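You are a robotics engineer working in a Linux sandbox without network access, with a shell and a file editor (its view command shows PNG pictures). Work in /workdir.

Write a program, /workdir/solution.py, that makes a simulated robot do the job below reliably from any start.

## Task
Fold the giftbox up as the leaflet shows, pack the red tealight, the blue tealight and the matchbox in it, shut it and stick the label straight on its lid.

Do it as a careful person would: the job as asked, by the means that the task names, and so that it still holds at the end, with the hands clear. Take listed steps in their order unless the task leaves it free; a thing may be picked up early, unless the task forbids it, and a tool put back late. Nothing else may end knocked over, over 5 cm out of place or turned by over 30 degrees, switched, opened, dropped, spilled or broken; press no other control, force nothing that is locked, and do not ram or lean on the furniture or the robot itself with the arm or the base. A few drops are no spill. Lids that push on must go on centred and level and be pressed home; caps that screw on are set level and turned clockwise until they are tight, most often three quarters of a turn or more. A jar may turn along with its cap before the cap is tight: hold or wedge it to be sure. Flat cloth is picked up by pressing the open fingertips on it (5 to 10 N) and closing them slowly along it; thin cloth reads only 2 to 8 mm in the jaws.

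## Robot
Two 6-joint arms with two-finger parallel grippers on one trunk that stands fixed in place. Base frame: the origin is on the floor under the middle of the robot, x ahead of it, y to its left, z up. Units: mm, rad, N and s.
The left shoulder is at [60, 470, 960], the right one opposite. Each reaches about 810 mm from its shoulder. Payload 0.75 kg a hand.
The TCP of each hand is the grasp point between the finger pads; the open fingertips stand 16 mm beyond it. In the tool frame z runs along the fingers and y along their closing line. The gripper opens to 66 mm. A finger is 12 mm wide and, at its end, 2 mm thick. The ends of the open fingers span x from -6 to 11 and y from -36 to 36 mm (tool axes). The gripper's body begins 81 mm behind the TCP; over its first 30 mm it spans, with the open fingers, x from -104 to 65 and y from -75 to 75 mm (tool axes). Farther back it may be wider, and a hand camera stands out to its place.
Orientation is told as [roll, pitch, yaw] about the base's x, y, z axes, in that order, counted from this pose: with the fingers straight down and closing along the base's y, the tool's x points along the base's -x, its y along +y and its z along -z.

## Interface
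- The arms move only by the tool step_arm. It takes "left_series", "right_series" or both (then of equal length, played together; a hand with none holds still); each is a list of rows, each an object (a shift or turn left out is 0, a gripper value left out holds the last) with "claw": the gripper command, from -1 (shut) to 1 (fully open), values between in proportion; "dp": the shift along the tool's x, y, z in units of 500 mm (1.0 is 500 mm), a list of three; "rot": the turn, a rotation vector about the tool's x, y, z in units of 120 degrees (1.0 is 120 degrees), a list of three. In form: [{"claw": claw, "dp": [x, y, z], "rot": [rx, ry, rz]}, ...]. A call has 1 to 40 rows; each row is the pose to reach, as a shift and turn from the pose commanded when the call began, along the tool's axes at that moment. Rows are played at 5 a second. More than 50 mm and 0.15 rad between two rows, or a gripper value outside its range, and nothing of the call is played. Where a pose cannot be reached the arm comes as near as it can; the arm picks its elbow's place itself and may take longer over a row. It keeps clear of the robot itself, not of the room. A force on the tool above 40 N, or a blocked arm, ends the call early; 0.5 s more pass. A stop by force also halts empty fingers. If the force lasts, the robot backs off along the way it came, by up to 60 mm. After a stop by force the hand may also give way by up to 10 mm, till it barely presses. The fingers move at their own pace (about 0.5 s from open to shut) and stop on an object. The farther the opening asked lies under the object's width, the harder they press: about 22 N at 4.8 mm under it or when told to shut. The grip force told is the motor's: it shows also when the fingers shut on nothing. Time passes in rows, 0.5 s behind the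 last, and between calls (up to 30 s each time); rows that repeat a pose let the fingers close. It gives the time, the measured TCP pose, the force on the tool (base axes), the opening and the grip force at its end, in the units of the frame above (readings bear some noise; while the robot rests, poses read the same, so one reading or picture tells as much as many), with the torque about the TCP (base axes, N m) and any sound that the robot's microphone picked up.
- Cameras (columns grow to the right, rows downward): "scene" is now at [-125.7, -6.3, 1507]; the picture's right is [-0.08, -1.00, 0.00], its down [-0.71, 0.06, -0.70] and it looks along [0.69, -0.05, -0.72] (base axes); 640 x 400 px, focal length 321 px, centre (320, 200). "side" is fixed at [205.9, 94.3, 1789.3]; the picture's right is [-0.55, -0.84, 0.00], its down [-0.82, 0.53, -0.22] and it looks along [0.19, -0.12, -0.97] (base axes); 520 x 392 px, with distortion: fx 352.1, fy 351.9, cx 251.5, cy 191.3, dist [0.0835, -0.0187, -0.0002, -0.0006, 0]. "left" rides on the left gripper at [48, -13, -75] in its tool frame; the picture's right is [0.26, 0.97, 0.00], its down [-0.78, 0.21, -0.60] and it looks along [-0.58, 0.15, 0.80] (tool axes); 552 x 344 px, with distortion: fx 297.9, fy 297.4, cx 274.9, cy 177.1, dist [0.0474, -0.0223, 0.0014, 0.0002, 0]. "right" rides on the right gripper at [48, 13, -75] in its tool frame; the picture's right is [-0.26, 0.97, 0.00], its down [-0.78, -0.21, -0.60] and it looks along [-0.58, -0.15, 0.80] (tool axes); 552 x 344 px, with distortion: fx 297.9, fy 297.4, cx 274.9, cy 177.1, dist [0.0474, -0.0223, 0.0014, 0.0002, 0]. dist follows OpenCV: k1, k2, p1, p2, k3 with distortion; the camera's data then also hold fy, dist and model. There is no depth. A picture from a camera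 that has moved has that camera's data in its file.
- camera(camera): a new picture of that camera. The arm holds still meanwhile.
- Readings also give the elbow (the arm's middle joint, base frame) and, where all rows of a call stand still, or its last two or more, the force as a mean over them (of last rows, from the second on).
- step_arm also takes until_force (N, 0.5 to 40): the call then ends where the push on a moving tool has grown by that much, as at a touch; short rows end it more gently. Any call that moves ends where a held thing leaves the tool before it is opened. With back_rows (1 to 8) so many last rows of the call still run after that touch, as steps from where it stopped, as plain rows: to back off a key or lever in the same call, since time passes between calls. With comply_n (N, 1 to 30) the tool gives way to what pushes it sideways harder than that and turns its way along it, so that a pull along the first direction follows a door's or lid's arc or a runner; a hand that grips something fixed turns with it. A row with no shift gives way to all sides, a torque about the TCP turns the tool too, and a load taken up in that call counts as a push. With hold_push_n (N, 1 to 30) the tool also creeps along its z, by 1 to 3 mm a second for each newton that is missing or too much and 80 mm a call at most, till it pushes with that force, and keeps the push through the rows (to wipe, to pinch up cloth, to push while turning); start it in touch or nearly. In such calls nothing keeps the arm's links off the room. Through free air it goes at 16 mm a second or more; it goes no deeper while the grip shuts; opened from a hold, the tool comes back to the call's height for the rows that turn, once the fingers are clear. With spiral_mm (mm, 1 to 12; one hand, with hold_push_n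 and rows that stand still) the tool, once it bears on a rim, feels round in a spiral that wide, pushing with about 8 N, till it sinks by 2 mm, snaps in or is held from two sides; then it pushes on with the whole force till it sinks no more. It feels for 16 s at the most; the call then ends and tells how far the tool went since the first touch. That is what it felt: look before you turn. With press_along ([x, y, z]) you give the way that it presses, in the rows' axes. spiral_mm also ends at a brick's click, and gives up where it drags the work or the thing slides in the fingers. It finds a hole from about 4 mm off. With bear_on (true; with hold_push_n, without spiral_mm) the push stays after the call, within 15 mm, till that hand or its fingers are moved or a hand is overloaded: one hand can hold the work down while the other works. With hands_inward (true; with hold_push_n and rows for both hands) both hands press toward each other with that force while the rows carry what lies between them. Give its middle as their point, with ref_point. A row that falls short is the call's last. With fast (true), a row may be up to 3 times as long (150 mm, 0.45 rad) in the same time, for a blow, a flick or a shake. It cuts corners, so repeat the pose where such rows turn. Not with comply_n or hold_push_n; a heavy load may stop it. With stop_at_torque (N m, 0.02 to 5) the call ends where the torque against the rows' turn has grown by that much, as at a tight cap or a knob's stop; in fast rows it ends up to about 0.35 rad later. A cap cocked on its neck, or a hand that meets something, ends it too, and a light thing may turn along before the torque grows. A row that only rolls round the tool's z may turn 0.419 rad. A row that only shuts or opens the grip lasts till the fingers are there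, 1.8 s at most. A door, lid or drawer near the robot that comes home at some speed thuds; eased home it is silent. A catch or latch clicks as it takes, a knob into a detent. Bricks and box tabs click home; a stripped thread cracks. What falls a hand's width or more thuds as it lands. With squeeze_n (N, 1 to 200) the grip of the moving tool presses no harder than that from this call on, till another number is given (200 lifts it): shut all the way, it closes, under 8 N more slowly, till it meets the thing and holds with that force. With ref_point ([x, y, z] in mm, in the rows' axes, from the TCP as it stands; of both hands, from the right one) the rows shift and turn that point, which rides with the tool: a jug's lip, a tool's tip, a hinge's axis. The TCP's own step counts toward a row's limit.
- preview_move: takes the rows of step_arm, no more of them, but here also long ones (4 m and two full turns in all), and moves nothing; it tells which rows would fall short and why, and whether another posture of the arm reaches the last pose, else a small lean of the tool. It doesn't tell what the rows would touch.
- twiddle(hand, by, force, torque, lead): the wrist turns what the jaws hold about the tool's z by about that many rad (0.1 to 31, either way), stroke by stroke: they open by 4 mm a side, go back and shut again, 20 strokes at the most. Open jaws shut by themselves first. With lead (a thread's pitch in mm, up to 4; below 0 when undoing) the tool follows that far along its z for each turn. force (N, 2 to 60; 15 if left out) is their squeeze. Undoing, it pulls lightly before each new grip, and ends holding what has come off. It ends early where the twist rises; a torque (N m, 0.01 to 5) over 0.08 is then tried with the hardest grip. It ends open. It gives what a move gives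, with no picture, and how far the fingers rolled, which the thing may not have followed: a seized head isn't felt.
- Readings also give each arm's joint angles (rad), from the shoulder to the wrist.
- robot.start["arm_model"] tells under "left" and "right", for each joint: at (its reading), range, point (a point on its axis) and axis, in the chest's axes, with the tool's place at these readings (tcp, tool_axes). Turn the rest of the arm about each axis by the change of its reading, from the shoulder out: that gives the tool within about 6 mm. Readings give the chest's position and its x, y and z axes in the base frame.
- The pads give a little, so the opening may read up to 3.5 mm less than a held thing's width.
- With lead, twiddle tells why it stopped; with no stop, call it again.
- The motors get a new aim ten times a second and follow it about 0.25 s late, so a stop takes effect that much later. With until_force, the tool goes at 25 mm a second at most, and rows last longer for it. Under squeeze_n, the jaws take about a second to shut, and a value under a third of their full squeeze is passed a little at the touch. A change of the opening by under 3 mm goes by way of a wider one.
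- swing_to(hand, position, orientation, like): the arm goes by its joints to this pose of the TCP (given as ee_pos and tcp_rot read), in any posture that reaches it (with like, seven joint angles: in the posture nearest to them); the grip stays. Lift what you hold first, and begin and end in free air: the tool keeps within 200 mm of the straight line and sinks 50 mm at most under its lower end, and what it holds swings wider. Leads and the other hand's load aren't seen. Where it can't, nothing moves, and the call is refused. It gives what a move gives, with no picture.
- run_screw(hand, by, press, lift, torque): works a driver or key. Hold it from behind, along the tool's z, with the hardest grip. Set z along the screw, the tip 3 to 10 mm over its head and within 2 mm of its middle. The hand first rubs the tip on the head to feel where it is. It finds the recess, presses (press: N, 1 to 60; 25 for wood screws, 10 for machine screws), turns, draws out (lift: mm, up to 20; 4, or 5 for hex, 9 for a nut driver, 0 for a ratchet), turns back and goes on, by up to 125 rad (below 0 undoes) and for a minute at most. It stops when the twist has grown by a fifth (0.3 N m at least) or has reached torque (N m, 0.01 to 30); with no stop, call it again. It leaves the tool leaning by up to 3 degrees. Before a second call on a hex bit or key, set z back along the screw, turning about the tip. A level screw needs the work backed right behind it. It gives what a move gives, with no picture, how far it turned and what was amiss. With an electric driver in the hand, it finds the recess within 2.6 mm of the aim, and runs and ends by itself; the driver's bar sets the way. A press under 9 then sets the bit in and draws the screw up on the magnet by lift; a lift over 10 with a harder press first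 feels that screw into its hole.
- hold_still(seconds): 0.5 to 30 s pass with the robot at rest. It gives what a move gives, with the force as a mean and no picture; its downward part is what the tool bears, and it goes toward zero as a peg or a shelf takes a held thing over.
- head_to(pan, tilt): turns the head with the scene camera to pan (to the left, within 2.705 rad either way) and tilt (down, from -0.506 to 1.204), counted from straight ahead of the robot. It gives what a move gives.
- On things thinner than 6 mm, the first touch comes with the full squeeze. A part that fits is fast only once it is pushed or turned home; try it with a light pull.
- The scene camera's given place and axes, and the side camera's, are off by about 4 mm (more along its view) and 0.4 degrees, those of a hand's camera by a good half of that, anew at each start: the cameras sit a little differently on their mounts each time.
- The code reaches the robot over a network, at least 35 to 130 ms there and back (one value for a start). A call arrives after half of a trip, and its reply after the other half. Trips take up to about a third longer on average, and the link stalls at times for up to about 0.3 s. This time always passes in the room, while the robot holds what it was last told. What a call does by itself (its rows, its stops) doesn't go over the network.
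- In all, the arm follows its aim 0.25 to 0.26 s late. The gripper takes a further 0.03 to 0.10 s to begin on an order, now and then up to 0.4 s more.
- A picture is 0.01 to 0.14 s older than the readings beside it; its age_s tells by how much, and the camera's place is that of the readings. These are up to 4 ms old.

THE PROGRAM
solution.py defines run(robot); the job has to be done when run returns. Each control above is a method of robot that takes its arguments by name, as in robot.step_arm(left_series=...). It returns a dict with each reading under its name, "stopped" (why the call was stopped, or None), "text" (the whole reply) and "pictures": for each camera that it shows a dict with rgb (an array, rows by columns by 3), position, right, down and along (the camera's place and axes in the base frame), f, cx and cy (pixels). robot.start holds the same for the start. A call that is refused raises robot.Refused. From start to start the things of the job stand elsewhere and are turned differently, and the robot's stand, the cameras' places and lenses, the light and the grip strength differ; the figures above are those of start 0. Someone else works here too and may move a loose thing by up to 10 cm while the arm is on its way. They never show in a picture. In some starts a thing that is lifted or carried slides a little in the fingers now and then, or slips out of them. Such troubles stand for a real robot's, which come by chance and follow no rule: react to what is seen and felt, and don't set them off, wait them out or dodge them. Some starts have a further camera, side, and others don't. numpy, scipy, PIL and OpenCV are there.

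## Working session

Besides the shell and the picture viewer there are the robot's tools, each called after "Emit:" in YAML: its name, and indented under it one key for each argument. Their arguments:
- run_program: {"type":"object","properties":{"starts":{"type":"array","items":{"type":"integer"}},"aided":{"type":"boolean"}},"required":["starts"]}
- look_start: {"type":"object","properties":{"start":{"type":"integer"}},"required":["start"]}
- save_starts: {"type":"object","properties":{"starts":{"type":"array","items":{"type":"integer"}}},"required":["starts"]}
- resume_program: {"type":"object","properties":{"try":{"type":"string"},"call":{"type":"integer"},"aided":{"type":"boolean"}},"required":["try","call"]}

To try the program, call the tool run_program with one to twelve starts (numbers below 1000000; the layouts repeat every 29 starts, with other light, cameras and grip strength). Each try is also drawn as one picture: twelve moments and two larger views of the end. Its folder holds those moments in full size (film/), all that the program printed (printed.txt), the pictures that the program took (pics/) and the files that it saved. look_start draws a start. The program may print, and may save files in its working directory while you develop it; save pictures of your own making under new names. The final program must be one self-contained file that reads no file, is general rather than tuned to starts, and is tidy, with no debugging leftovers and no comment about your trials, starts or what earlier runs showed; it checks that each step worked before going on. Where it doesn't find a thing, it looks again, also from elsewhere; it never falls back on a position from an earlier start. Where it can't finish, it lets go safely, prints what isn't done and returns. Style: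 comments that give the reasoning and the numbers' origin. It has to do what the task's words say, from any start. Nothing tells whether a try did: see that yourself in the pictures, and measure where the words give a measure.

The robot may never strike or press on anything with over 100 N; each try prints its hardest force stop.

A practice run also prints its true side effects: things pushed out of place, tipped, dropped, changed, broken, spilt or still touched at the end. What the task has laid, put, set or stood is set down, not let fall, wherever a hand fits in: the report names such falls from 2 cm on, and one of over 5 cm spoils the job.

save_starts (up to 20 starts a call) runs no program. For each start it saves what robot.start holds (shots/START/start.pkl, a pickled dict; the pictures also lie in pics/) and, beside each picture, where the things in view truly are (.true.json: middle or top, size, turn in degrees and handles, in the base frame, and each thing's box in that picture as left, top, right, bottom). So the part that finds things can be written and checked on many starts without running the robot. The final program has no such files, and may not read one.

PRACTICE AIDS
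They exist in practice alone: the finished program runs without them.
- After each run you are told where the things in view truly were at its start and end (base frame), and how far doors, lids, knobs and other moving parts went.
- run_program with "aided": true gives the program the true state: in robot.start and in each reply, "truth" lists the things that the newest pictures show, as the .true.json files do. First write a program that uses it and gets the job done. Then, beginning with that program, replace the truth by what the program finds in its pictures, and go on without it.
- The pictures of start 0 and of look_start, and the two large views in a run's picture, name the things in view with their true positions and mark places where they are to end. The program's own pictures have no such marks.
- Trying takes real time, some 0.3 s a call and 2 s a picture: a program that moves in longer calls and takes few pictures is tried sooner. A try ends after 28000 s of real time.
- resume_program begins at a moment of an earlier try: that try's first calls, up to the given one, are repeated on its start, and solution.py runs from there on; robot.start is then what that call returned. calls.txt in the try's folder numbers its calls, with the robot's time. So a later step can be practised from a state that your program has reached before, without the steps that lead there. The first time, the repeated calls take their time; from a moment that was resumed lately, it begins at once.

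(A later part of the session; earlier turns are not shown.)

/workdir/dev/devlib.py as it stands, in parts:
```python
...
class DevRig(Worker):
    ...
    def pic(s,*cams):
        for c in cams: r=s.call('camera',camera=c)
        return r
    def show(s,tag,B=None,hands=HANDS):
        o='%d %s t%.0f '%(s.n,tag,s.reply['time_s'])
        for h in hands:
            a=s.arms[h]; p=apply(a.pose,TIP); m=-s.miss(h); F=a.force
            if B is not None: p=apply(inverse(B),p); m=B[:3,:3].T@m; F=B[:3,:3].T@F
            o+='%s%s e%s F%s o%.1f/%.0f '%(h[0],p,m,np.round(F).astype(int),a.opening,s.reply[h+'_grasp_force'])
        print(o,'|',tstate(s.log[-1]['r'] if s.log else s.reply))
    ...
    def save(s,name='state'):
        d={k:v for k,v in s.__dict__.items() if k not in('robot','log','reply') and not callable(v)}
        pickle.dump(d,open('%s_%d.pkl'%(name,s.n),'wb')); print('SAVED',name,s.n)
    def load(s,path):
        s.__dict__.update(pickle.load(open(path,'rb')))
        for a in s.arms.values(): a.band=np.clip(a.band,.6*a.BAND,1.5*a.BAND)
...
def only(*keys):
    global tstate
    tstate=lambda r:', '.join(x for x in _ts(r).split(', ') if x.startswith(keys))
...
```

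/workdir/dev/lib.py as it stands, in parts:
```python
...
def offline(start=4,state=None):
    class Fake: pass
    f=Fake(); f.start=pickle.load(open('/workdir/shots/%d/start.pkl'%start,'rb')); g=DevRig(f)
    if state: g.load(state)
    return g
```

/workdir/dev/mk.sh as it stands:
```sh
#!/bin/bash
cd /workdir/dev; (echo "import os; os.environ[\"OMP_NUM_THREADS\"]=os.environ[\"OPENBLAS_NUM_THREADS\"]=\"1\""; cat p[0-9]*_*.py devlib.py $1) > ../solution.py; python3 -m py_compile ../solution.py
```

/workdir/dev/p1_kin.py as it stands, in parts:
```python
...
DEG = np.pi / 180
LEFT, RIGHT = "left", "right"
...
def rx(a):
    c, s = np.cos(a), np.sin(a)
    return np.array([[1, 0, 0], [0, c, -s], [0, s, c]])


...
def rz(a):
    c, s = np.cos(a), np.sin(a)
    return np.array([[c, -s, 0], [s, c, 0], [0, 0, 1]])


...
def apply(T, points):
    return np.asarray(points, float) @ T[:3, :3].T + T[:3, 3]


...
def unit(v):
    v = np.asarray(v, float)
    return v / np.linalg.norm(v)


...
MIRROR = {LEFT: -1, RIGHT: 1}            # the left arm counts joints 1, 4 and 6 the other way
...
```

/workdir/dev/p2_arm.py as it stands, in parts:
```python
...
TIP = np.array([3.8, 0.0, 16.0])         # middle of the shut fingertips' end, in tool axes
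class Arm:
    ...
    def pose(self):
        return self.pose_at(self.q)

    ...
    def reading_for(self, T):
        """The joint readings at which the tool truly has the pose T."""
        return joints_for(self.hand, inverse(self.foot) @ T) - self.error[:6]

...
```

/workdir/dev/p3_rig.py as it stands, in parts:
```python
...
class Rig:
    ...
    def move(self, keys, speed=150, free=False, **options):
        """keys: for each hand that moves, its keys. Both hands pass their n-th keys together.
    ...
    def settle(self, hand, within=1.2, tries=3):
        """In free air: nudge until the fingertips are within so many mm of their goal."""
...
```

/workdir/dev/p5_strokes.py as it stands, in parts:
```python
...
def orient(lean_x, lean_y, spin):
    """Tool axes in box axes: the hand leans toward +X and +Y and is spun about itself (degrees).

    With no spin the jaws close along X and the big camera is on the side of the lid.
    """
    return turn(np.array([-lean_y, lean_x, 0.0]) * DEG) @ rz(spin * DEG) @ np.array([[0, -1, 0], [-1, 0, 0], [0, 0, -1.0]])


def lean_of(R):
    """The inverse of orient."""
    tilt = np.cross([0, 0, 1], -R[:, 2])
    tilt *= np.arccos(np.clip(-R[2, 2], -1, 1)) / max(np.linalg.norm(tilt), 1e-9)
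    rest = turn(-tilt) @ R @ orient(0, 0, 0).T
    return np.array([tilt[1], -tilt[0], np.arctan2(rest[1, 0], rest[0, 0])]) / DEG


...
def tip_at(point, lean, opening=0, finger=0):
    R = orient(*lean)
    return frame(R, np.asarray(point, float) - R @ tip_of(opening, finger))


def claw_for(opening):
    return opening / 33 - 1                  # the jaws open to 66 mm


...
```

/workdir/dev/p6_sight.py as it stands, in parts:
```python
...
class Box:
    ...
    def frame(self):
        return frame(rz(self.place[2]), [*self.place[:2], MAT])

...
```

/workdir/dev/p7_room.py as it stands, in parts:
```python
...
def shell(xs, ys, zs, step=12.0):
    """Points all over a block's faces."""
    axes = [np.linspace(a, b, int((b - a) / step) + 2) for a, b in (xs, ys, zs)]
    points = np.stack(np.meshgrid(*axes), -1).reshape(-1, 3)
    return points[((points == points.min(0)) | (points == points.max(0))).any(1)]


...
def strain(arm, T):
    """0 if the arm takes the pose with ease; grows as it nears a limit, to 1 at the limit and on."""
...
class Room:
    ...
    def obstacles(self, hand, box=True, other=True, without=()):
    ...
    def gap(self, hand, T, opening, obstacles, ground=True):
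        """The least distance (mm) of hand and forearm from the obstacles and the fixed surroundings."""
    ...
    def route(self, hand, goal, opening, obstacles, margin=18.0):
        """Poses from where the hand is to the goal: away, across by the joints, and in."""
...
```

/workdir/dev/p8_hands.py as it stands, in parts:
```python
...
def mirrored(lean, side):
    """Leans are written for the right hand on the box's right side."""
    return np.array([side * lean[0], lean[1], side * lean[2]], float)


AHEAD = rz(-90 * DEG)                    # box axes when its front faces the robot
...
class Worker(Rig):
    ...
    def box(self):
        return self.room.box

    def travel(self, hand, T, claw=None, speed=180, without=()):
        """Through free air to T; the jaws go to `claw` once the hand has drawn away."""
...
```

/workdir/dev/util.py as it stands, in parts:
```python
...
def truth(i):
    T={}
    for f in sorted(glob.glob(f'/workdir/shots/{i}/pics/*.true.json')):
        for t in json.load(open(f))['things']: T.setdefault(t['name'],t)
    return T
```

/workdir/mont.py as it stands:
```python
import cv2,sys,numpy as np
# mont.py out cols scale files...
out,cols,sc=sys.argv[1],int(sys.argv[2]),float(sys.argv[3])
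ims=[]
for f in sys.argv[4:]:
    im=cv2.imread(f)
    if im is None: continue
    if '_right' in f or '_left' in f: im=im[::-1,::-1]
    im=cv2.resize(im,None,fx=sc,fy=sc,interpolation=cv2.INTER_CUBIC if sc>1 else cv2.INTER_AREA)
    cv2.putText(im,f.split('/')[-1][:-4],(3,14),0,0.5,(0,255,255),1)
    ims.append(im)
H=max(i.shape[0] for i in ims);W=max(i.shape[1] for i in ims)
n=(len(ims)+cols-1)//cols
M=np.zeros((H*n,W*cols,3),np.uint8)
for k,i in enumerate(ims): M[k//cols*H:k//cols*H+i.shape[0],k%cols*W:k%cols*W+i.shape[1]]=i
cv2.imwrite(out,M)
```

Emit:
resume_program:
  try: "027_start13"
  call: 42
  aided: true

```text
start 13: the program ran to its end; ended at 104 s after 17 calls; force stops 0; side effects: none; picture: runs/054_start13/film.png
truly, at the start (base frame, mm): giftbox middle [386.0, -19.0, 749.0], turned -90.0 degrees; red tealight middle [321.0, 325.0, 759.0], turned -3.0 degrees; giftbox inside top [390.0, -19.0, 750.0], turned -90.0 degrees; blue tealight middle [585.0, 296.0, 759.0], turned 100.0 degrees; matchbox middle [468.0, 309.0, 756.0], turned -104.0 degrees; label middle [441.0, -324.0, 823.0], turned -90.0 degrees; giftbox front wall middle [317.0, -19.0, 749.0], turned to 0.0 degrees (shut 90.0, open 0.0); giftbox right front ear middle [319.0, -152.0, 749.0], turned to -0.0 degrees (shut 90.0, open 0.0); giftbox right outer wall middle [387.0, -159.0, 749.0], turned to 0.0 degrees (shut 90.0, open 0.0); giftbox left inner wall middle [386.0, 171.0, 749.0], turned to -0.0 degrees (shut 90.0, open 0.0); giftbox right wall top middle [387.0, -185.0, 749.0], turned to -0.0 degrees (shut 90.0, open 0.0); giftbox left wall top middle [386.0, 146.0, 749.0], turned to -0.0 degrees (shut 90.0, open 0.0); giftbox right inner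 wall middle [387.0, -210.0, 749.0], turned to -0.0 degrees (shut 90.0, open 0.0); giftbox left outer wall middle [386.0, 120.0, 749.0], turned to 0.0 degrees (shut 90.0, open 0.0); giftbox back wall middle [456.0, -19.0, 749.0], turned to -0.0 degrees (shut 90.0, open 0.0); giftbox right back ear middle [454.0, -152.0, 749.0], turned to 0.0 degrees (shut 90.0, open 0.0)
truly, at the end (base frame, mm): giftbox middle [386.0, -19.0, 749.0], turned -90.0 degrees; red tealight middle [321.0, 325.0, 759.0], turned -3.0 degrees; giftbox inside top [390.0, -19.0, 750.0], turned -90.0 degrees; blue tealight middle [585.0, 296.0, 759.0], turned 100.0 degrees; matchbox middle [468.0, 309.0, 756.0], turned -104.0 degrees; label middle [441.0, -324.0, 823.0], turned -90.0 degrees; label feeder middle [493.0, -324.0, 785.0], turned -90.0 degrees; giftbox right inner wall middle [387.0, -210.0, 749.0], turned to -0.0 degrees (shut 90.0, open 0.0); giftbox right wall top middle [387.0, -185.0, 749.0], turned to -0.0 degrees (shut 90.0, open 0.0); giftbox right outer wall middle [387.0, -159.0, 749.0], turned to 0.0 degrees (shut 90.0, open 0.0); giftbox right back ear middle [454.0, -152.0, 749.0], turned to 0.0 degrees (shut 90.0, open 0.0); giftbox right front ear middle [319.0, -152.0, 749.0], turned to -0.0 degrees (shut 90.0, open 0.0); giftbox left inner wall middle [386.0, 171.0, 749.0], turned to -0.0 degrees (shut 90.0, open 0.0); giftbox right lid wing middle [526.0, -143.0, 749.0], turned to 0.0 degrees (shut 90.0, open 0.0); giftbox left wall top middle [386.0, 146.0, 749.0], turned to -0.0 degrees (shut 90.0, open 0.0); giftbox left outer wall middle [386.0, 120.0, 749.0], turned to 0.0 degrees (shut 90.0, open 0.0)
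truly, parts that move: giftbox front wall turns from 90 (shut) to 0 (open) degrees: 0 at the start, 0 to 0 on the way, 0 at the end; giftbox right front ear turns from 90 (shut) to 0 (open) degrees: -0 at the start, -0 to -0 on the way, -0 at the end; giftbox right outer wall turns from 90 (shut) to 0 (open) degrees: 0 at the start, 0 to 0 on the way, 0 at the end; giftbox left inner wall turns from 90 (shut) to 0 (open) degrees: -0 at the start, -0 to -0 on the way, -0 at the end; giftbox right wall top turns from 90 (shut) to 0 (open) degrees: -0 at the start, -0 to -0 on the way, -0 at the end; giftbox left wall top turns from 90 (shut) to 0 (open) degrees: -0 at the start, -0 to -0 on the way, -0 at the end; giftbox right inner wall turns from 90 (shut) to 0 (open) degrees: -0 at the start, -0 to -0 on the way, -0 at the end; giftbox left outer wall turns from 90 (shut) to 0 (open) degrees: 0 at the start, 0 to 0 on the way, 0 at the end
(0, -10, 60) 0 40.0
(0, -60, 20) 0 31.378452
(-50, -50, 10) 0 25.037685
(60, -50, 0) 0.3869684026440843 9.65003
   STOP 50 stopped in row 7 (right hand): the arm was blocked (hand on something outside); the commanded pose is now the 
(0, 20, 50) 0 40.0
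(70, -40, -25) 0.19865977281255875 11.405811
SAVED state 59
```

```bash
cd /workdir; cat runs/054_start13/printed.txt | cut -c1-200; python3 mont.py pics/a.png 3 1 runs/054_start13/pics/*right.png
```

```text
(0, -10, 60) 0 40.0
(0, -60, 20) 0 31.378452
(-50, -50, 10) 0 25.037685
(60, -50, 0) 0.3869684026440843 9.65003
   STOP 50 stopped in row 7 (right hand): the arm was blocked (hand on something outside); the commanded pose is now the 
(0, 20, 50) 0 40.0
(70, -40, -25) 0.19865977281255875 11.405811
SAVED state 59
```

View /workdir/pics/a.png

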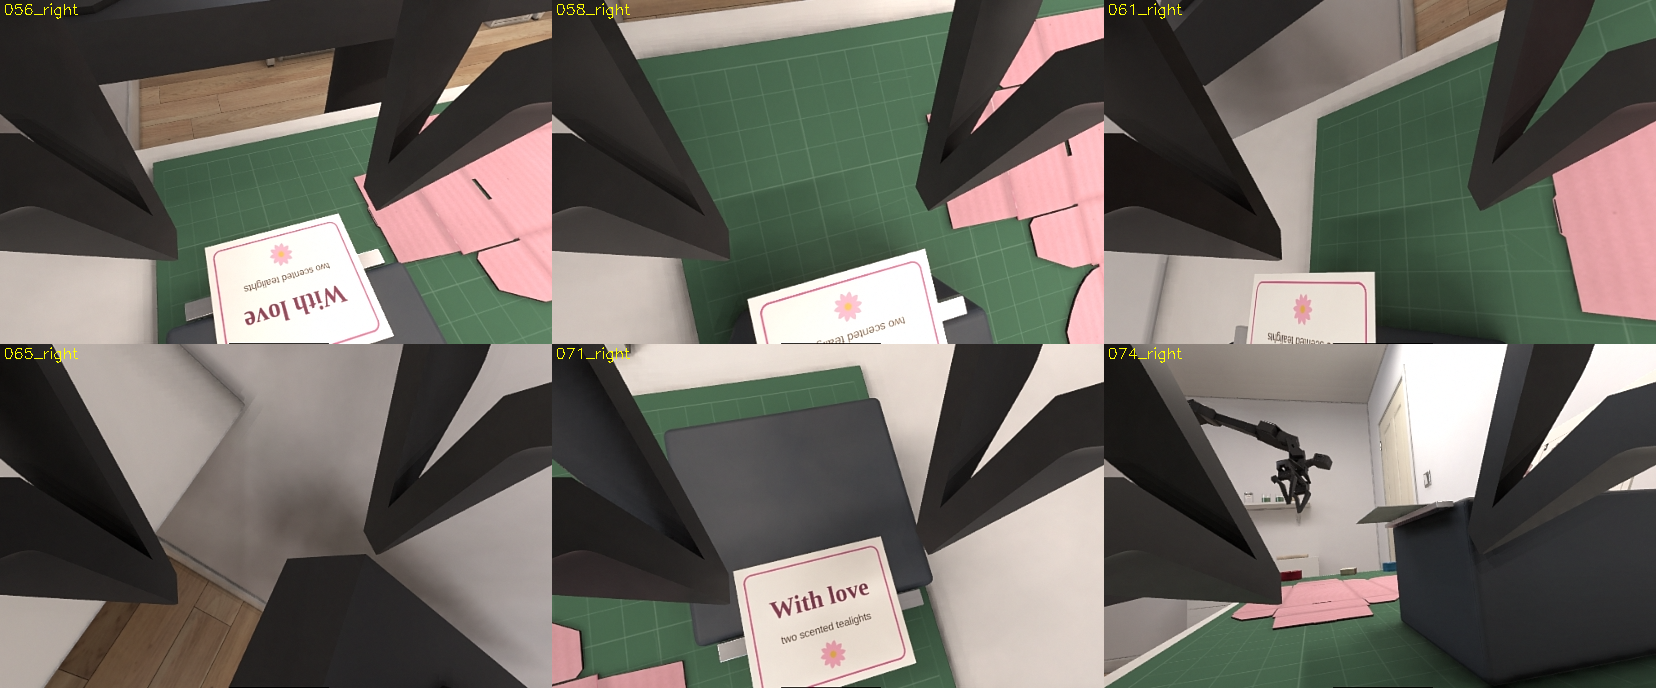

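View /workdir/runs/054_start13/film.png

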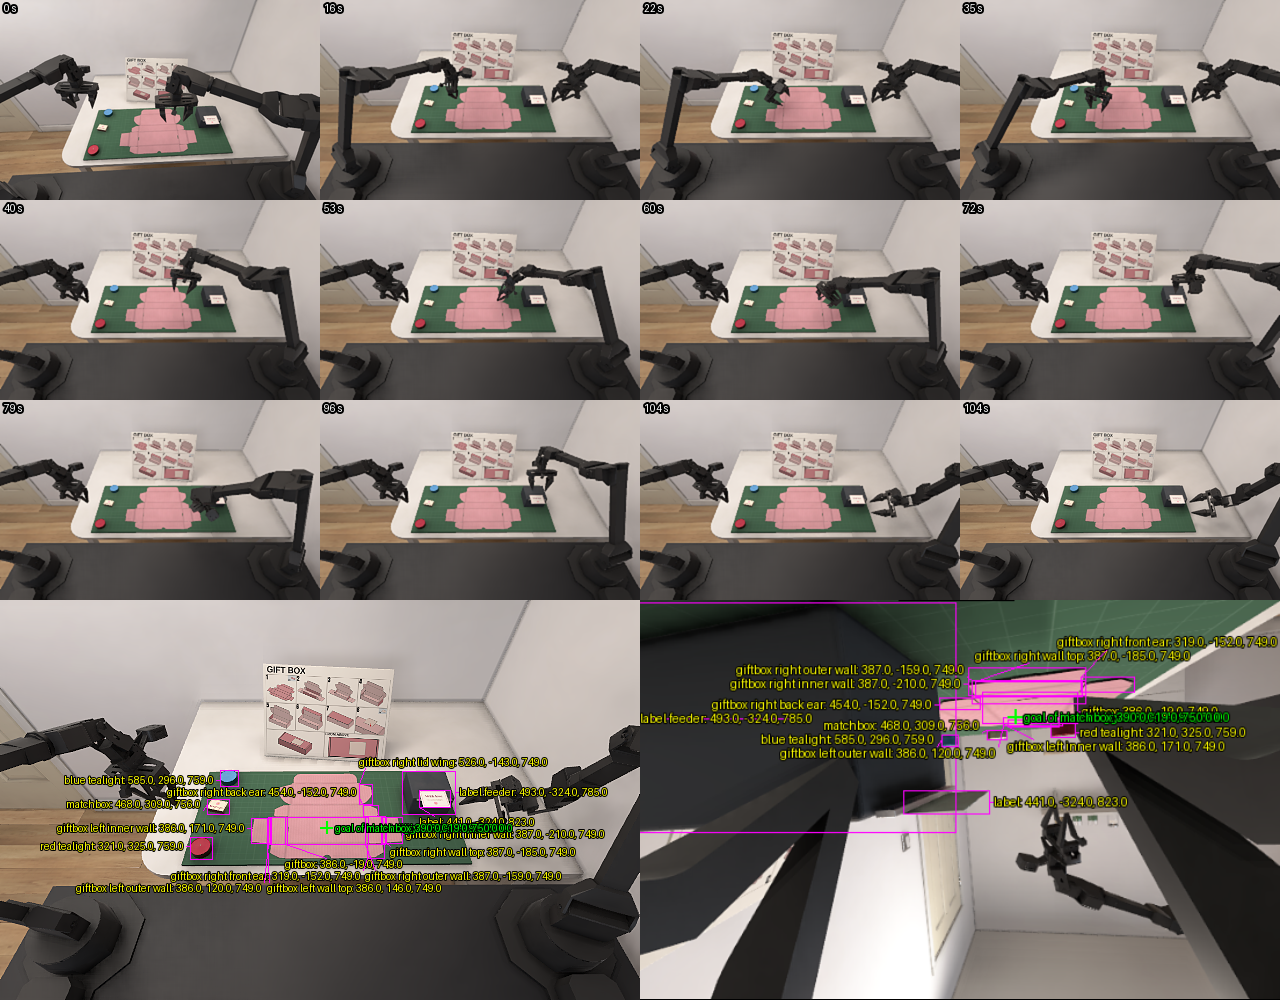

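```bash
cd /workdir/dev; python3 - <<'E'
from lib import *
import glob
for f in sorted(glob.glob('../runs/054_start13/view_*.pkl')):
    d=pickle.load(open(f,'rb')); a=d['arms'][RIGHT]
    print(f[-7:],a.pose[:3,3],lean_of(AHEAD.T@a.pose[:3,:3]),a.q/DEG,a.reading_for(a.goal)/DEG)
g=offline(13,'../runs/027_start13/state_42.pkl'); L=frame(AHEAD,(441,-324,823)); a=g.arms[RIGHT]
A=L@tip_at((-50,-50,10),(-35,-20,200)); B=L@tip_at((60,-50,0),(55,-15,90))
a.goal=A; a.q=a.reading_for(A)
print(a.q/DEG,a.reading_for(B)/DEG)
for T in g.room.route(RIGHT,B,66,g.room.obstacles(RIGHT))[::2]: print(T[:3,3],a.reading_for(T)/DEG,lean_of(AHEAD.T@T[:3,:3]))
E
cat ../runs/054_start13/calls.txt | tail -18
```

```text
044.pkl [ 427.8 -327.1  898.7] [ -0.1   0.2 179.7] [  21.6   14.3  102.7   -1.6   63.7 -157.3] [  22.    14.3  102.7   -1.6   63.5 -157.1]
046.pkl [ 368.7 -324.6  855.7] [ -0.1 -35.3 179.6] [ 37.3   1.  141.8 -71.6  22.6 -78.3] [ 37.3   1.4 141.6 -71.4  22.4 -78.8]
048.pkl [ 383.  -266.7  844.5] [ -35.   -19.8 -160. ] [  50.8   27.3  105.1  -41.4   70.6 -126.7] [  50.9   27.3  105.2  -41.5   70.6 -126.5]
051.pkl [ 231.6 -574.1  854.4] [  8.2  39.4 -53.1] [-23.2  14.3 124.8  -9.1  80.9  34.7] [-23.2  14.3 124.8  -9.1  80.9  34.7]
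056.pkl [ 471.6 -324.7  885.5] [ 0.1 24.9 -0.1] [16.6 38.5 69.1  5.5 96.8 16.7] [16.7 38.5 69.   5.4 97.  16.8]
058.pkl [ 396.9 -405.8  808.5] [60.1 -9.8 89.9] [ -18.9   32.2  124.3   67.6   67.5 -163.2] [ -18.9   32.1  124.1   67.7   67.5 -163.3]
059.pkl [ 396.9 -405.8  808.5] [60.1 -9.8 89.9] [ -18.9   32.2  124.3   67.6   67.5 -163.2] [ -18.9   32.1  124.1   67.7   67.5 -163.3]
[  50.9   27.3  105.2  -41.5   70.6 -126.5] [ -16.6   22.2  132.    71.7   61.5 -164.9]
[ 382.4 -266.4  844.8] [  50.9   27.3  105.2  -41.5   70.6 -126.5] [ -35.  -20. -160.]
[ 375.8 -282.3  837.9] [  48.2   26.8  106.3  -37.1   70.3 -127.7] [ -34.6  -14.1 -163.8]
[ 368.5 -296.2  831.8] [  45.5   26.3  107.3  -32.8   70.1 -128.9] [ -33.7   -8.4 -167.5]
[ 360.6 -308.4  826.4] [  42.8   25.7  108.4  -28.4   69.8 -130.1] [ -32.1   -2.9 -171.3]
[ 352.3 -318.7  821.9] [  40.1   25.2  109.5  -24.    69.5 -131.3] [ -29.9    2.4 -175.1]
[ 344.1 -327.2  818.2] [  37.4   24.7  110.5  -19.6   69.3 -132.5] [ -27.2    7.2 -179. ]
[ 336.2 -334.1  815.3] [  34.7   24.2  111.6  -15.3   69.  -133.7] [-24.   11.7 177.1]
[ 328.7 -339.3  813.2] [  32.    23.7  112.7  -10.9   68.8 -134.9] [-20.3  15.7 173.2]
[ 321.9 -343.1  811.9] [  29.3   23.2  113.7   -6.5   68.5 -136.1] [-16.2  19.3 169.2]
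[ 316.1 -345.6  811.4] [  26.6   22.7  114.8   -2.2   68.2 -137.3] [-11.7  22.3 165.2]
[ 311.3 -347.   811.6] [  23.9   22.2  115.9    2.2   68.  -138.5] [ -7.   24.7 161.1]
[ 307.7 -347.5  812.5] [  21.2   21.7  116.9    6.6   67.7 -139.7] [ -1.9  26.6 156.9]
[ 305.5 -347.5  814.1] [  18.5   21.2  118.    11.    67.5 -140.9] [  3.3  27.8 152.7]
[ 304.7 -347.   816.3] [  15.8   20.7  119.1   15.3   67.2 -142.1] [  8.7  28.3 148.5]
[ 305.4 -346.4  819.1] [  13.1   20.2  120.1   19.7   66.9 -143.3] [ 14.1  28.2 144.1]
[ 307.5 -345.9  822.4] [  10.4   19.6  121.2   24.1   66.7 -144.5] [ 19.5  27.4 139.7]
[ 311.1 -345.7  826.3] [   7.7   19.1  122.3   28.5   66.4 -145.7] [ 24.8  25.9 135.1]
[ 316.  -346.2  830.6] [   5.    18.6  123.3   32.8   66.1 -146.9] [ 29.9  23.7 130.5]
[ 322.2 -347.4  835.3] [   2.3   18.1  124.4   37.2   65.9 -148.1] [ 34.7  20.8 125.8]
[ 329.6 -349.8  840.3] [  -0.4   17.6  125.5   41.6   65.6 -149.3] [ 39.3  17.3 121. ]
[ 337.9 -353.3  845.7] [  -3.1   17.1  126.5   45.9   65.4 -150.5] [ 43.4  13.2 116.1]
[ 347.  -358.3  851.3] [  -5.8   16.6  127.6   50.3   65.1 -151.7] [ 47.    8.4 111.1]
[ 356.7 -364.8  857. ] [  -8.5   16.1  128.7   54.7   64.8 -152.9] [ 50.    3.2 106. ]
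[ 366.8 -373.   862.9] [ -11.2   15.6  129.7   59.1   64.6 -154.1] [ 52.4  -2.5 100.8]
[ 377.  -383.   868.8] [ -13.9   15.1  130.8   63.4   64.3 -155.3] [54.1 -8.6 95.5]
[ 387.  -394.8  874.8] [ -16.6   14.6  131.9   67.8   64.1 -156.5] [ 55. -15.  90.]
42 66.5 s step_arm
43 72.1 s step_arm
44 72.2 s camera
45 74.6 s step_arm
46 74.7 s camera
47 79.0 s step_arm
48 79.0 s camera
49 88.4 s step_arm
50 90.2 s step_arm
51 90.3 s camera
52 92.3 s step_arm
53 93.1 s swing_to
54 96.2 s step_arm
55 97.0 s swing_to
56 97.0 s camera
57 104.2 s step_arm
58 104.3 s camera
59 104.3 s camera
```

```bash
cd /workdir/dev; cat > t.py <<'E'
from lib import *
g=offline(13,'../runs/027_start13/state_42.pkl'); a=g.arms[RIGHT]; a.error[:]=0; g.room.box=None
def pinchR(pitch,skew,flip):
    R=np.array([[1,0,0],[0,0,1],[0,-1,0.]])  # z along +Y, y down
    if flip: R=R@rz(np.pi)
    return rx(-pitch*DEG)@rz(skew*DEG)@R
for lx,ly in((343,-405),(343,-305),(386,-426),(393,-355),(443,-405),(443,-305),(487,-288)):
    L=frame(AHEAD,(lx,ly,823)); ob=apply(L,shell((-60,60),(-7,111),(-75,-2))).astype(np.float32)
    print(lx,ly)
    for flip in(0,1):
      for pitch in(10,20,30,40,50):
        o=''
        for skew in range(-75,76,15):
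            R=pinchR(pitch,skew,flip); T=L@frame(R,np.array([0,-22,0])-R@TIP)
            s=strain(a,T); gp=g.room.gap(RIGHT,T,14,ob)
            o+=' %4s'%('%d'%skew if s<.5 and gp>4 else '.' if s>=.5 else 'x')
        print('  ',flip,pitch,o)
print('place')
for by in(-75,90):
    L=frame(AHEAD,(385,by-20,797)); ob=apply(L,shell((-137,97),(-47,47),(-49,-8))).astype(np.float32)
    for flip in(0,1):
      for pitch in(10,20,30,40,50):
        o=''
        for skew in range(-75,76,15):
            R=pinchR(pitch,skew,flip); T=L@frame(R,np.array([0,-22,3])-R@TIP)
            s=strain(a,T); gp=g.room.gap(RIGHT,T,14,ob)
            o+=' %4s'%('%d'%skew if s<.5 and gp>2 else '.' if s>=.5 else 'x')
        print('  ',flip,pitch,o)
E
python3 t.py
```

```text
343 -405
   0 10     x    x    x    .    .    .    .    .    .    x    x
   0 20     x    x    x    .    .    .    .    .    .    x    x
   0 30   -75  -60  -45    .    .    .    .    .    .    .   75
   0 40     x  -60    x    .    .    .    .    .    .   60   75
   0 50     x  -60  -45  -30    .    .    .    .    .   60   75
   1 10     x    x    x    .    .    .    .    .    .    x    x
   1 20     x    x    x    .    .    .    .    .    .    x    x
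   1 30   -75  -60    x    .    .    .    .    .    .   60   75
   1 40   -75  -60    x    .    .    .    .    .    .   60    x
   1 50   -75  -60  -45    .    .    .    .    .    .   60    x
343 -305
   0 10     x    x    x    x    x    .    .    .    .    .    x
   0 20     x    x    x    x    x    .    .    .    .    .    x
   0 30   -75  -60  -45    x    x    .    .    .    .    .   75
   0 40     x  -60    x    x    x    .    .    .    .    .   75
   0 50     x  -60  -45  -30  -15    .    .    .    .    .   75
   1 10     x    x    x    x    x    .    .    .    .    .    x
   1 20     x    x    x    x    x    .    .    .    .    .    x
   1 30   -75  -60    x    x    x    .    .    .    .    .   75
   1 40   -75  -60    x    x    x    .    .    .    .    .    x
   1 50   -75  -60  -45  -30  -15    .    .    .    .    .    x
386 -426
   0 10     x    x    x    x    .    .    .    .    .    x    x
   0 20     x  -60    x    .    .    .    .    .    .   60    x
   0 30   -75  -60  -45    .    .    .    .    .    .   60   75
   0 40     x  -60  -45  -30    .    .    .    .    .   60   75
   0 50     x  -60  -45  -30    .    .    .    .   45   60   75
   1 10     x    x    x    .    .    .    .    .    x    x    x
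   1 20     x  -60    x    .    .    .    .    .    .   60    x
   1 30   -75  -60  -45    .    .    .    .    .    .   60   75
   1 40   -75  -60  -45    .    .    .    .    .   45   60    x
   1 50   -75  -60  -45  -30    .    .    .    .   45   60    x
393 -355
   0 10     x    x    x    x    x    .    .    .    .    x    x
   0 20     x  -60  -45  -30    .    .    .    .    .   60    x
   0 30   -75  -60  -45  -30  -15    .    .    .    .   60   75
   0 40     x  -60  -45  -30  -15    .    .    .    .   60   75
   0 50     x  -60  -45  -30  -15    .    .    .    .   60   75
   1 10     x    x    x    x    x    .    .    .    .    x    x
   1 20     x  -60  -45  -30    .    .    .    .    .   60    x
   1 30   -75  -60  -45  -30    .    .    .    .    .   60   75
   1 40   -75  -60  -45  -30  -15    .    .    .    .   60    x
   1 50   -75  -60  -45  -30  -15    .    .    .    .   60    x
443 -405
   0 10     x    x  -45  -30    x    .    .    .   45   60    x
   0 20     x  -60  -45  -30    .    .    .    .   45   60    x
   0 30   -75  -60  -45  -30  -15    .    .    .   45   60   75
   0 40     x  -60  -45  -30  -15    .    .   30   45   60   75
   0 50     x  -60  -45  -30  -15    .    .   30   45   60   75
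   1 10     x  -60  -45  -30    .    .    .    .   45    x    x
   1 20     x  -60  -45  -30    .    .    .    .   45   60    x
   1 30   -75  -60  -45  -30    .    .    .    .   45   60   75
   1 40   -75  -60  -45  -30  -15    .    .   30   45   60    x
   1 50     .  -60  -45  -30  -15    .    .   30   45   60    x
443 -305
   0 10     x    x  -45  -30    x    .    .    .    .   60    x
   0 20     x  -60  -45  -30  -15    .    .    .    .   60    x
   0 30   -75  -60  -45  -30  -15    0    .    .    .   60   75
   0 40     x  -60  -45  -30  -15    0    .    .   45   60   75
   0 50     x  -60  -45  -30  -15    0    .    .   45   60   75
   1 10     x  -60  -45  -30    x    .    .    .    .    x    x
   1 20     x  -60  -45  -30  -15    .    .    .    .   60    x
   1 30   -75  -60  -45  -30  -15    .    .    .    .   60   75
   1 40   -75  -60  -45  -30  -15    0    .    .   45   60    x
   1 50     .    .    .    .  -15    0    .    .   45   60    x
487 -288
   0 10     .    x  -45  -30  -15    .    .    .    .   60    x
   0 20     .  -60  -45  -30  -15    .    .    .    .   60    x
   0 30     .  -60  -45  -30  -15    0    .    .    .   60   75
   0 40     .  -60  -45  -30  -15    0    .    .   45   60   75
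   0 50     .  -60  -45  -30  -15    0    .   30   45   60   75
   1 10     .  -60  -45  -30  -15    .    .    .    .    x    x
   1 20     .  -60  -45  -30  -15    .    .    .    .   60    x
   1 30     .  -60  -45  -30  -15    .    .    .    .   60   75
   1 40     .    .  -45  -30  -15    0    .    .   45   60    x
   1 50     .    .    .    .    .    0    .   30   45   60    x
place
   0 10     .    .    .    .    x    x    x    .    .    .    .
   0 20     .    .    .    x    x    x    x    .    .    .    .
   0 30     .    .    .  -30  -15    0   15    .    .    .    .
   0 40     .    .    .  -30  -15    0   15    .    .    .    .
   0 50     .    .    .  -30  -15    0   15    .    .    .    .
   1 10     .    .    .    x    x    x    x    .    .    .    .
   1 20     .    .    .    x    x    x    x    .    .    .    .
   1 30     .    .    .  -30  -15    0   15    .    .    .    .
   1 40     .    .    .  -30  -15    0   15    .    .    .    .
   1 50     .    .    .    .    .    0   15    .    .    .    .
   0 10     .    .    .    .    .    .    x    x    .    .    .
   0 20     .    .    .    .    .    .    x    x    .    .    .
   0 30     .    .    .    .    .    .   15    x    .    .    .
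   0 40     .    .    .    .    .    0   15   30    .    .    .
   0 50     .    .    .    .    .    0   15   30    .    .    .
   1 10     .    .    .    .    .    .    x    x    .    .    .
   1 20     .    .    .    .    .    .    x    x    .    .    .
   1 30     .    .    .    .    .    0   15    x    .    .    .
   1 40     .    .    .    .    .    .   15   30    .    .    .
   1 50     .    .    .    .    .    .    .   30    .    .    .
```

```bash
cd /workdir/dev; cat >> devlib.py <<'E'
def pinchR(pitch,skew,flip=0):
    R=np.array([[1,0,0],[0,0,1],[0,-1,0.]])  # z along +Y, y down
    if flip: R=R@rz(np.pi)
    return rx(-pitch*DEG)@rz(skew*DEG)@R
def lookpose(g,hand,target,dist,lean):
    R=AHEAD@orient(*mirrored(lean,MIRROR[hand])); C=frame(R)@g.arms[hand].mount
    return frame(R,np.asarray(target,float)-dist*(C[:3,:3]@unit([0,-.25,1]))-C[:3,3])
def lab(g):
    t=g.truth['label']; return 'label %s yaw %.0f tilt %s size %s z %s'%(t['centre'],t['yaw'],t['tilt'],t['size'],t['foot_top_z'])
E
cat > t.py <<'E'
from lib import *
g=offline(13,'../runs/027_start13/state_42.pkl'); a=g.arms[LEFT]
for d in(200,250,300):
  for lean in((50,0,-90),(60,0,-90),(40,0,-90),(70,0,-90),(60,0,90),(70,0,0),(70,0,180),(70,-20,0),(70,20,0)):
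    T=lookpose(g,LEFT,(420,-324,823),d,lean); C=T@a.mount; print(d,lean,'%.1f'%strain(a,T),T[:3,3],C[:3,2].round(2)*100,g.room.gap(LEFT,T,66,g.room.obstacles(LEFT)))
E
python3 t.py
```

```text
200 (50, 0, -90) 83.0 [ 426.8 -256.6  914.2] [-15. -24. -96.] 40.0
200 (60, 0, -90) 50.8 [ 426.8 -241.8  901.1] [-15. -41. -90.] 40.0
200 (40, 0, -90) 122.5 [ 426.8 -273.4  924.5] [-15.  -7. -99.] 40.0
200 (70, 0, -90) 28.0 [ 426.8 -229.5  885.6] [-15. -56. -82.] 40.0
200 (60, 0, 90) 20.5 [ 413.2 -215.3  855.2] [ 15. -98.  10.] 40.0
200 (70, 0, 0) 4.0 [ 393.5 -222.7  867.1] [ 58. -70. -42.] 40.0
200 (70, 0, 180) 32.2 [ 446.5 -218.1  854.3] [-58. -81. -13.] 37.86877
200 (70, -20, 0) 1.1 [ 364.7 -230.   854.9] [ 79. -58. -23.] 36.061768
200 (70, 20, 0) 56.3 [ 425.1 -220.2  868.8] [ 31. -79. -53.] 38.389973
250 (50, 0, -90) 72.8 [ 431.7 -233.1  958.1] [-15. -24. -96.] 40.0
250 (60, 0, -90) 32.2 [ 431.7 -211.1  940.2] [-15. -41. -90.] 40.0
250 (40, 0, -90) 120.9 [ 431.7 -258.   971.8] [-15.  -7. -99.] 40.0
250 (70, 0, -90) 2.3 [ 431.7 -192.4  918.8] [-15. -56. -82.] 40.0
250 (60, 0, 90) 0.7 [ 408.3 -166.   862.2] [ 15. -98.  10.] 40.0
250 (70, 0, 0) 0.1 [ 374.9 -181.   887.5] [ 58. -70. -42.] 40.0
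250 (70, 0, 180) 9.1 [ 465.1 -173.   865.5] [-58. -81. -13.] 40.0
250 (70, -20, 0) 3.1 [ 334.1 -192.8  868.2] [ 79. -58. -23.] 40.0
250 (70, 20, 0) 19.1 [ 420.6 -176.   891.8] [ 31. -79. -53.] 40.0
300 (50, 0, -90) 66.2 [ 436.6 -209.7 1002. ] [-15. -24. -96.] 40.0
300 (60, 0, -90) 17.0 [ 436.6 -180.4  979.4] [-15. -41. -90.] 40.0
300 (40, 0, -90) 122.8 [ 436.6 -242.5 1019.1] [-15.  -7. -99.] 40.0
300 (70, 0, -90) 0.1 [ 436.6 -155.4  952.1] [-15. -56. -82.] 40.0
300 (60, 0, 90) 0.0 [ 403.4 -116.7  869.2] [ 15. -98.  10.] 40.0
300 (70, 0, 0) 0.0 [ 356.4 -139.3  907.9] [ 58. -70. -42.] 40.0
300 (70, 0, 180) 1.9 [ 483.6 -128.   876.7] [-58. -81. -13.] 40.0
300 (70, -20, 0) 4.5 [ 303.5 -155.6  881.5] [ 79. -58. -23.] 40.0
300 (70, 20, 0) 0.8 [ 416.  -131.9  914.9] [ 31. -79. -53.] 40.0
```

```bash
cd /workdir/dev; cat > e41.py <<'E'
def run(robot):
    g=DevRig(robot); g.load('/workdir/runs/027_start13/state_42.pkl'); only('zz')
    t=g.truth['giftbox']; off=g.box.place[:2]-[386.4,-19]
    L=frame(AHEAD,(441+off[0],-324+off[1],823)); print(off)
    g.travel(LEFT,lookpose(g,LEFT,(420,-324,823),280,(60,0,90)),1)
    R=pinchR(45,-15); low=np.sign(-R[2,1])
    def K(y,z,o): return (L@frame(R,np.array([0,y,z])-R@(TIP+[0,low*o/2,0])),claw_for(o))
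    g.travel(RIGHT,K(-60,15,26)[0],claw_for(26)); g.move({RIGHT:[K(-34,-13,26)]},free=True); g.settle(RIGHT); g.pic('left','right'); g.show('hover',L,[RIGHT]); g.save()
    g.move({RIGHT:[K(-25.3,-5.7,24)]},speed=25); g.pic('left'); print(lab(g))
    g.move({RIGHT:[K(-23.5,0,16),K(-22,5,6),K(-22,5,0)]+[K(-22,5,0)]*8},speed=20); g.pic('left','right'); g.show('pinch',L,[RIGHT]); print(lab(g)); g.save()
    for y,z in((-20,15),(-18,30),(-20,50),(-40,90)):
        g.move({RIGHT:[K(y,z,0)]},speed=25); g.pic('left'); g.show('up',L,[RIGHT]); print(lab(g))
    g.pic('right','scene'); g.save()
E
./mk.sh e41.py
```

```text
(no output)
```

Emit:
resume_program:
  try: "027_start13"
  call: 42
  aided: true

```text
start 13: the program ran to its end; ended at 90 s after 23 calls; force stops 0; side effects: giftbox label feed tipped; giftbox label is still touched; picture: runs/055_start13/film.png
truly, at the start (base frame, mm): giftbox middle [386.0, -19.0, 749.0], turned -90.0 degrees; red tealight middle [321.0, 325.0, 759.0], turned -3.0 degrees; giftbox inside top [390.0, -19.0, 750.0], turned -90.0 degrees; blue tealight middle [585.0, 296.0, 759.0], turned 100.0 degrees; matchbox middle [468.0, 309.0, 756.0], turned -104.0 degrees; label middle [441.0, -324.0, 823.0], turned -90.0 degrees; giftbox front wall middle [317.0, -19.0, 749.0], turned to 0.0 degrees (shut 90.0, open 0.0); giftbox right front ear middle [319.0, -152.0, 749.0], turned to -0.0 degrees (shut 90.0, open 0.0); giftbox right outer wall middle [387.0, -159.0, 749.0], turned to 0.0 degrees (shut 90.0, open 0.0); giftbox left inner wall middle [386.0, 171.0, 749.0], turned to -0.0 degrees (shut 90.0, open 0.0); giftbox right wall top middle [387.0, -185.0, 749.0], turned to -0.0 degrees (shut 90.0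, open 0.0); giftbox left wall top middle [386.0, 146.0, 749.0], turned to -0.0 degrees (shut 90.0, open 0.0); giftbox right inner wall middle [387.0, -210.0, 749.0], turned to -0.0 degrees (shut 90.0, open 0.0); giftbox left outer wall middle [386.0, 120.0, 749.0], turned to 0.0 degrees (shut 90.0, open 0.0); giftbox back wall middle [456.0, -19.0, 749.0], turned to -0.0 degrees (shut 90.0, open 0.0); giftbox right back ear middle [454.0, -152.0, 749.0], turned to 0.0 degrees (shut 90.0, open 0.0)
truly, at the end (base frame, mm): giftbox middle [386.0, -19.0, 749.0], turned -90.0 degrees; red tealight middle [321.0, 325.0, 759.0], turned -3.0 degrees; giftbox inside top [390.0, -19.0, 750.0], turned -90.0 degrees; blue tealight middle [585.0, 296.0, 759.0], turned 100.0 degrees; matchbox middle [468.0, 309.0, 756.0], turned -104.0 degrees; label middle [412.0, -329.0, 879.0], turned -89.0 degrees; label feeder middle [427.0, -329.0, 815.0], turned -89.0 degrees; giftbox right outer wall middle [387.0, -159.0, 749.0], turned to -0.0 degrees (shut 90.0, open 0.0); giftbox right wall top middle [387.0, -185.0, 749.0], turned to 0.0 degrees (shut 90.0, open 0.0); giftbox right back ear middle [454.0, -152.0, 749.0], turned to 0.0 degrees (shut 90.0, open 0.0); giftbox right inner wall middle [387.0, -210.0, 749.0], turned to 0.0 degrees (shut 90.0, open 0.0); giftbox right front ear middle [319.0, -152.0, 749.0], turned to -0.0 degrees (shut 90.0, open 0.0); giftbox right lid wing middle [526.0, -144.0, 749.0], turned to 0.0 degrees (shut 90.0, open 0.0); giftbox back wall middle [456.0, -19.0, 749.0], turned to -0.0 degrees (shut 90.0, open 0.0); green project board middle [451.0, -19.0, 744.0], turned -90.0 degrees; giftbox front wall middle [317.0, -19.0, 749.0], turned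 to 0.0 degrees (shut 90.0, open 0.0)
truly, parts that move: giftbox front wall turns from 90 (shut) to 0 (open) degrees: 0 at the start, 0 to 0 on the way, 0 at the end; giftbox right front ear turns from 90 (shut) to 0 (open) degrees: -0 at the start, -0 to -0 on the way, -0 at the end; giftbox right outer wall turns from 90 (shut) to 0 (open) degrees: 0 at the start, 0 to 0 on the way, -0 at the end; giftbox left inner wall turns from 90 (shut) to 0 (open) degrees: -0 at the start, -0 to -0 on the way, -0 at the end; giftbox right wall top turns from 90 (shut) to 0 (open) degrees: -0 at the start, -0 to -0 on the way, 0 at the end; giftbox left wall top turns from 90 (shut) to 0 (open) degrees: -0 at the start, -0 to -0 on the way, -0 at the end; giftbox right inner wall turns from 90 (shut) to 0 (open) degrees: -0 at the start, -0 to -0 on the way, 0 at the end; giftbox left outer wall turns from 90 (shut) to 0 (open) degrees: 0 at the start, 0 to 0 on the way, 0 at the end
[-3.3  2.2]
50 hover t78 r[  0.3 -24.7   0.4] e[0.3 0.1 4.2] F[ 1 -1 -4] o26.3/0  | 
SAVED state 50
label [441.0, -324.0, 823.0] yaw -90 tilt 0 size [75.0, 62.0, 0.0] z [823.0, 824.0]
55 pinch t83 r[ -2.2 -20.4   9.5] e[-2.2  1.6  4.5] F[-3  4  4] o0.0/32  | 
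label [442.0, -323.0, 830.0] yaw -91 tilt 0 size [75.0, 62.0, 0.0] z [823.0, 838.0]
SAVED state 55
57 up t84 r[ -1.2 -20.5  10.5] e[-1.2 -0.5 -4.5] F[ -3   5 -16] o0.0/32  | 
label [442.0, -324.0, 831.0] yaw -90 tilt 0 size [75.0, 62.0, 0.0] z [823.0, 839.0]
59 up t86 r[  3.4 -20.3  19.3] e[  3.4  -2.3 -10.7] F[ -1   7 -19] o0.0/32  | 
label [442.0, -327.0, 838.0] yaw -88 tilt 4 size [75.0, 62.0, 0.0] z [829.0, 847.0]
61 up t87 r[  5.3 -22.7  38.1] e[  5.3  -2.7 -11.9] F[ -1   8 -20] o0.0/32  | 
label [439.0, -329.0, 853.0] yaw -88 tilt 14 size [75.0, 62.0, 0.0] z [840.0, 866.0]
63 up t90 r[  5.3 -46.8  71.8] e[  5.3  -6.8 -18.2] F[ -4   8 -22] o0.0/32  | 
label [412.0, -329.0, 879.0] yaw -89 tilt 40 size [75.0, 62.0, 0.0] z [857.0, 900.0]
SAVED state 65
```

```bash
cd /workdir; cat runs/055_start13/printed.txt | cut -c1-200; python3 mont.py pics/a.png 3 1 runs/055_start13/pics/*.png
```

```text
[-3.3  2.2]
50 hover t78 r[  0.3 -24.7   0.4] e[0.3 0.1 4.2] F[ 1 -1 -4] o26.3/0  | 
SAVED state 50
label [441.0, -324.0, 823.0] yaw -90 tilt 0 size [75.0, 62.0, 0.0] z [823.0, 824.0]
55 pinch t83 r[ -2.2 -20.4   9.5] e[-2.2  1.6  4.5] F[-3  4  4] o0.0/32  | 
label [442.0, -323.0, 830.0] yaw -91 tilt 0 size [75.0, 62.0, 0.0] z [823.0, 838.0]
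SAVED state 55
57 up t84 r[ -1.2 -20.5  10.5] e[-1.2 -0.5 -4.5] F[ -3   5 -16] o0.0/32  | 
label [442.0, -324.0, 831.0] yaw -90 tilt 0 size [75.0, 62.0, 0.0] z [823.0, 839.0]
59 up t86 r[  3.4 -20.3  19.3] e[  3.4  -2.3 -10.7] F[ -1   7 -19] o0.0/32  | 
label [442.0, -327.0, 838.0] yaw -88 tilt 4 size [75.0, 62.0, 0.0] z [829.0, 847.0]
61 up t87 r[  5.3 -22.7  38.1] e[  5.3  -2.7 -11.9] F[ -1   8 -20] o0.0/32  | 
label [439.0, -329.0, 853.0] yaw -88 tilt 14 size [75.0, 62.0, 0.0] z [840.0, 866.0]
63 up t90 r[  5.3 -46.8  71.8] e[  5.3  -6.8 -18.2] F[ -4   8 -22] o0.0/32  | 
label [412.0, -329.0, 879.0] yaw -89 tilt 40 size [75.0, 62.0, 0.0] z [857.0, 900.0]
SAVED state 65
```

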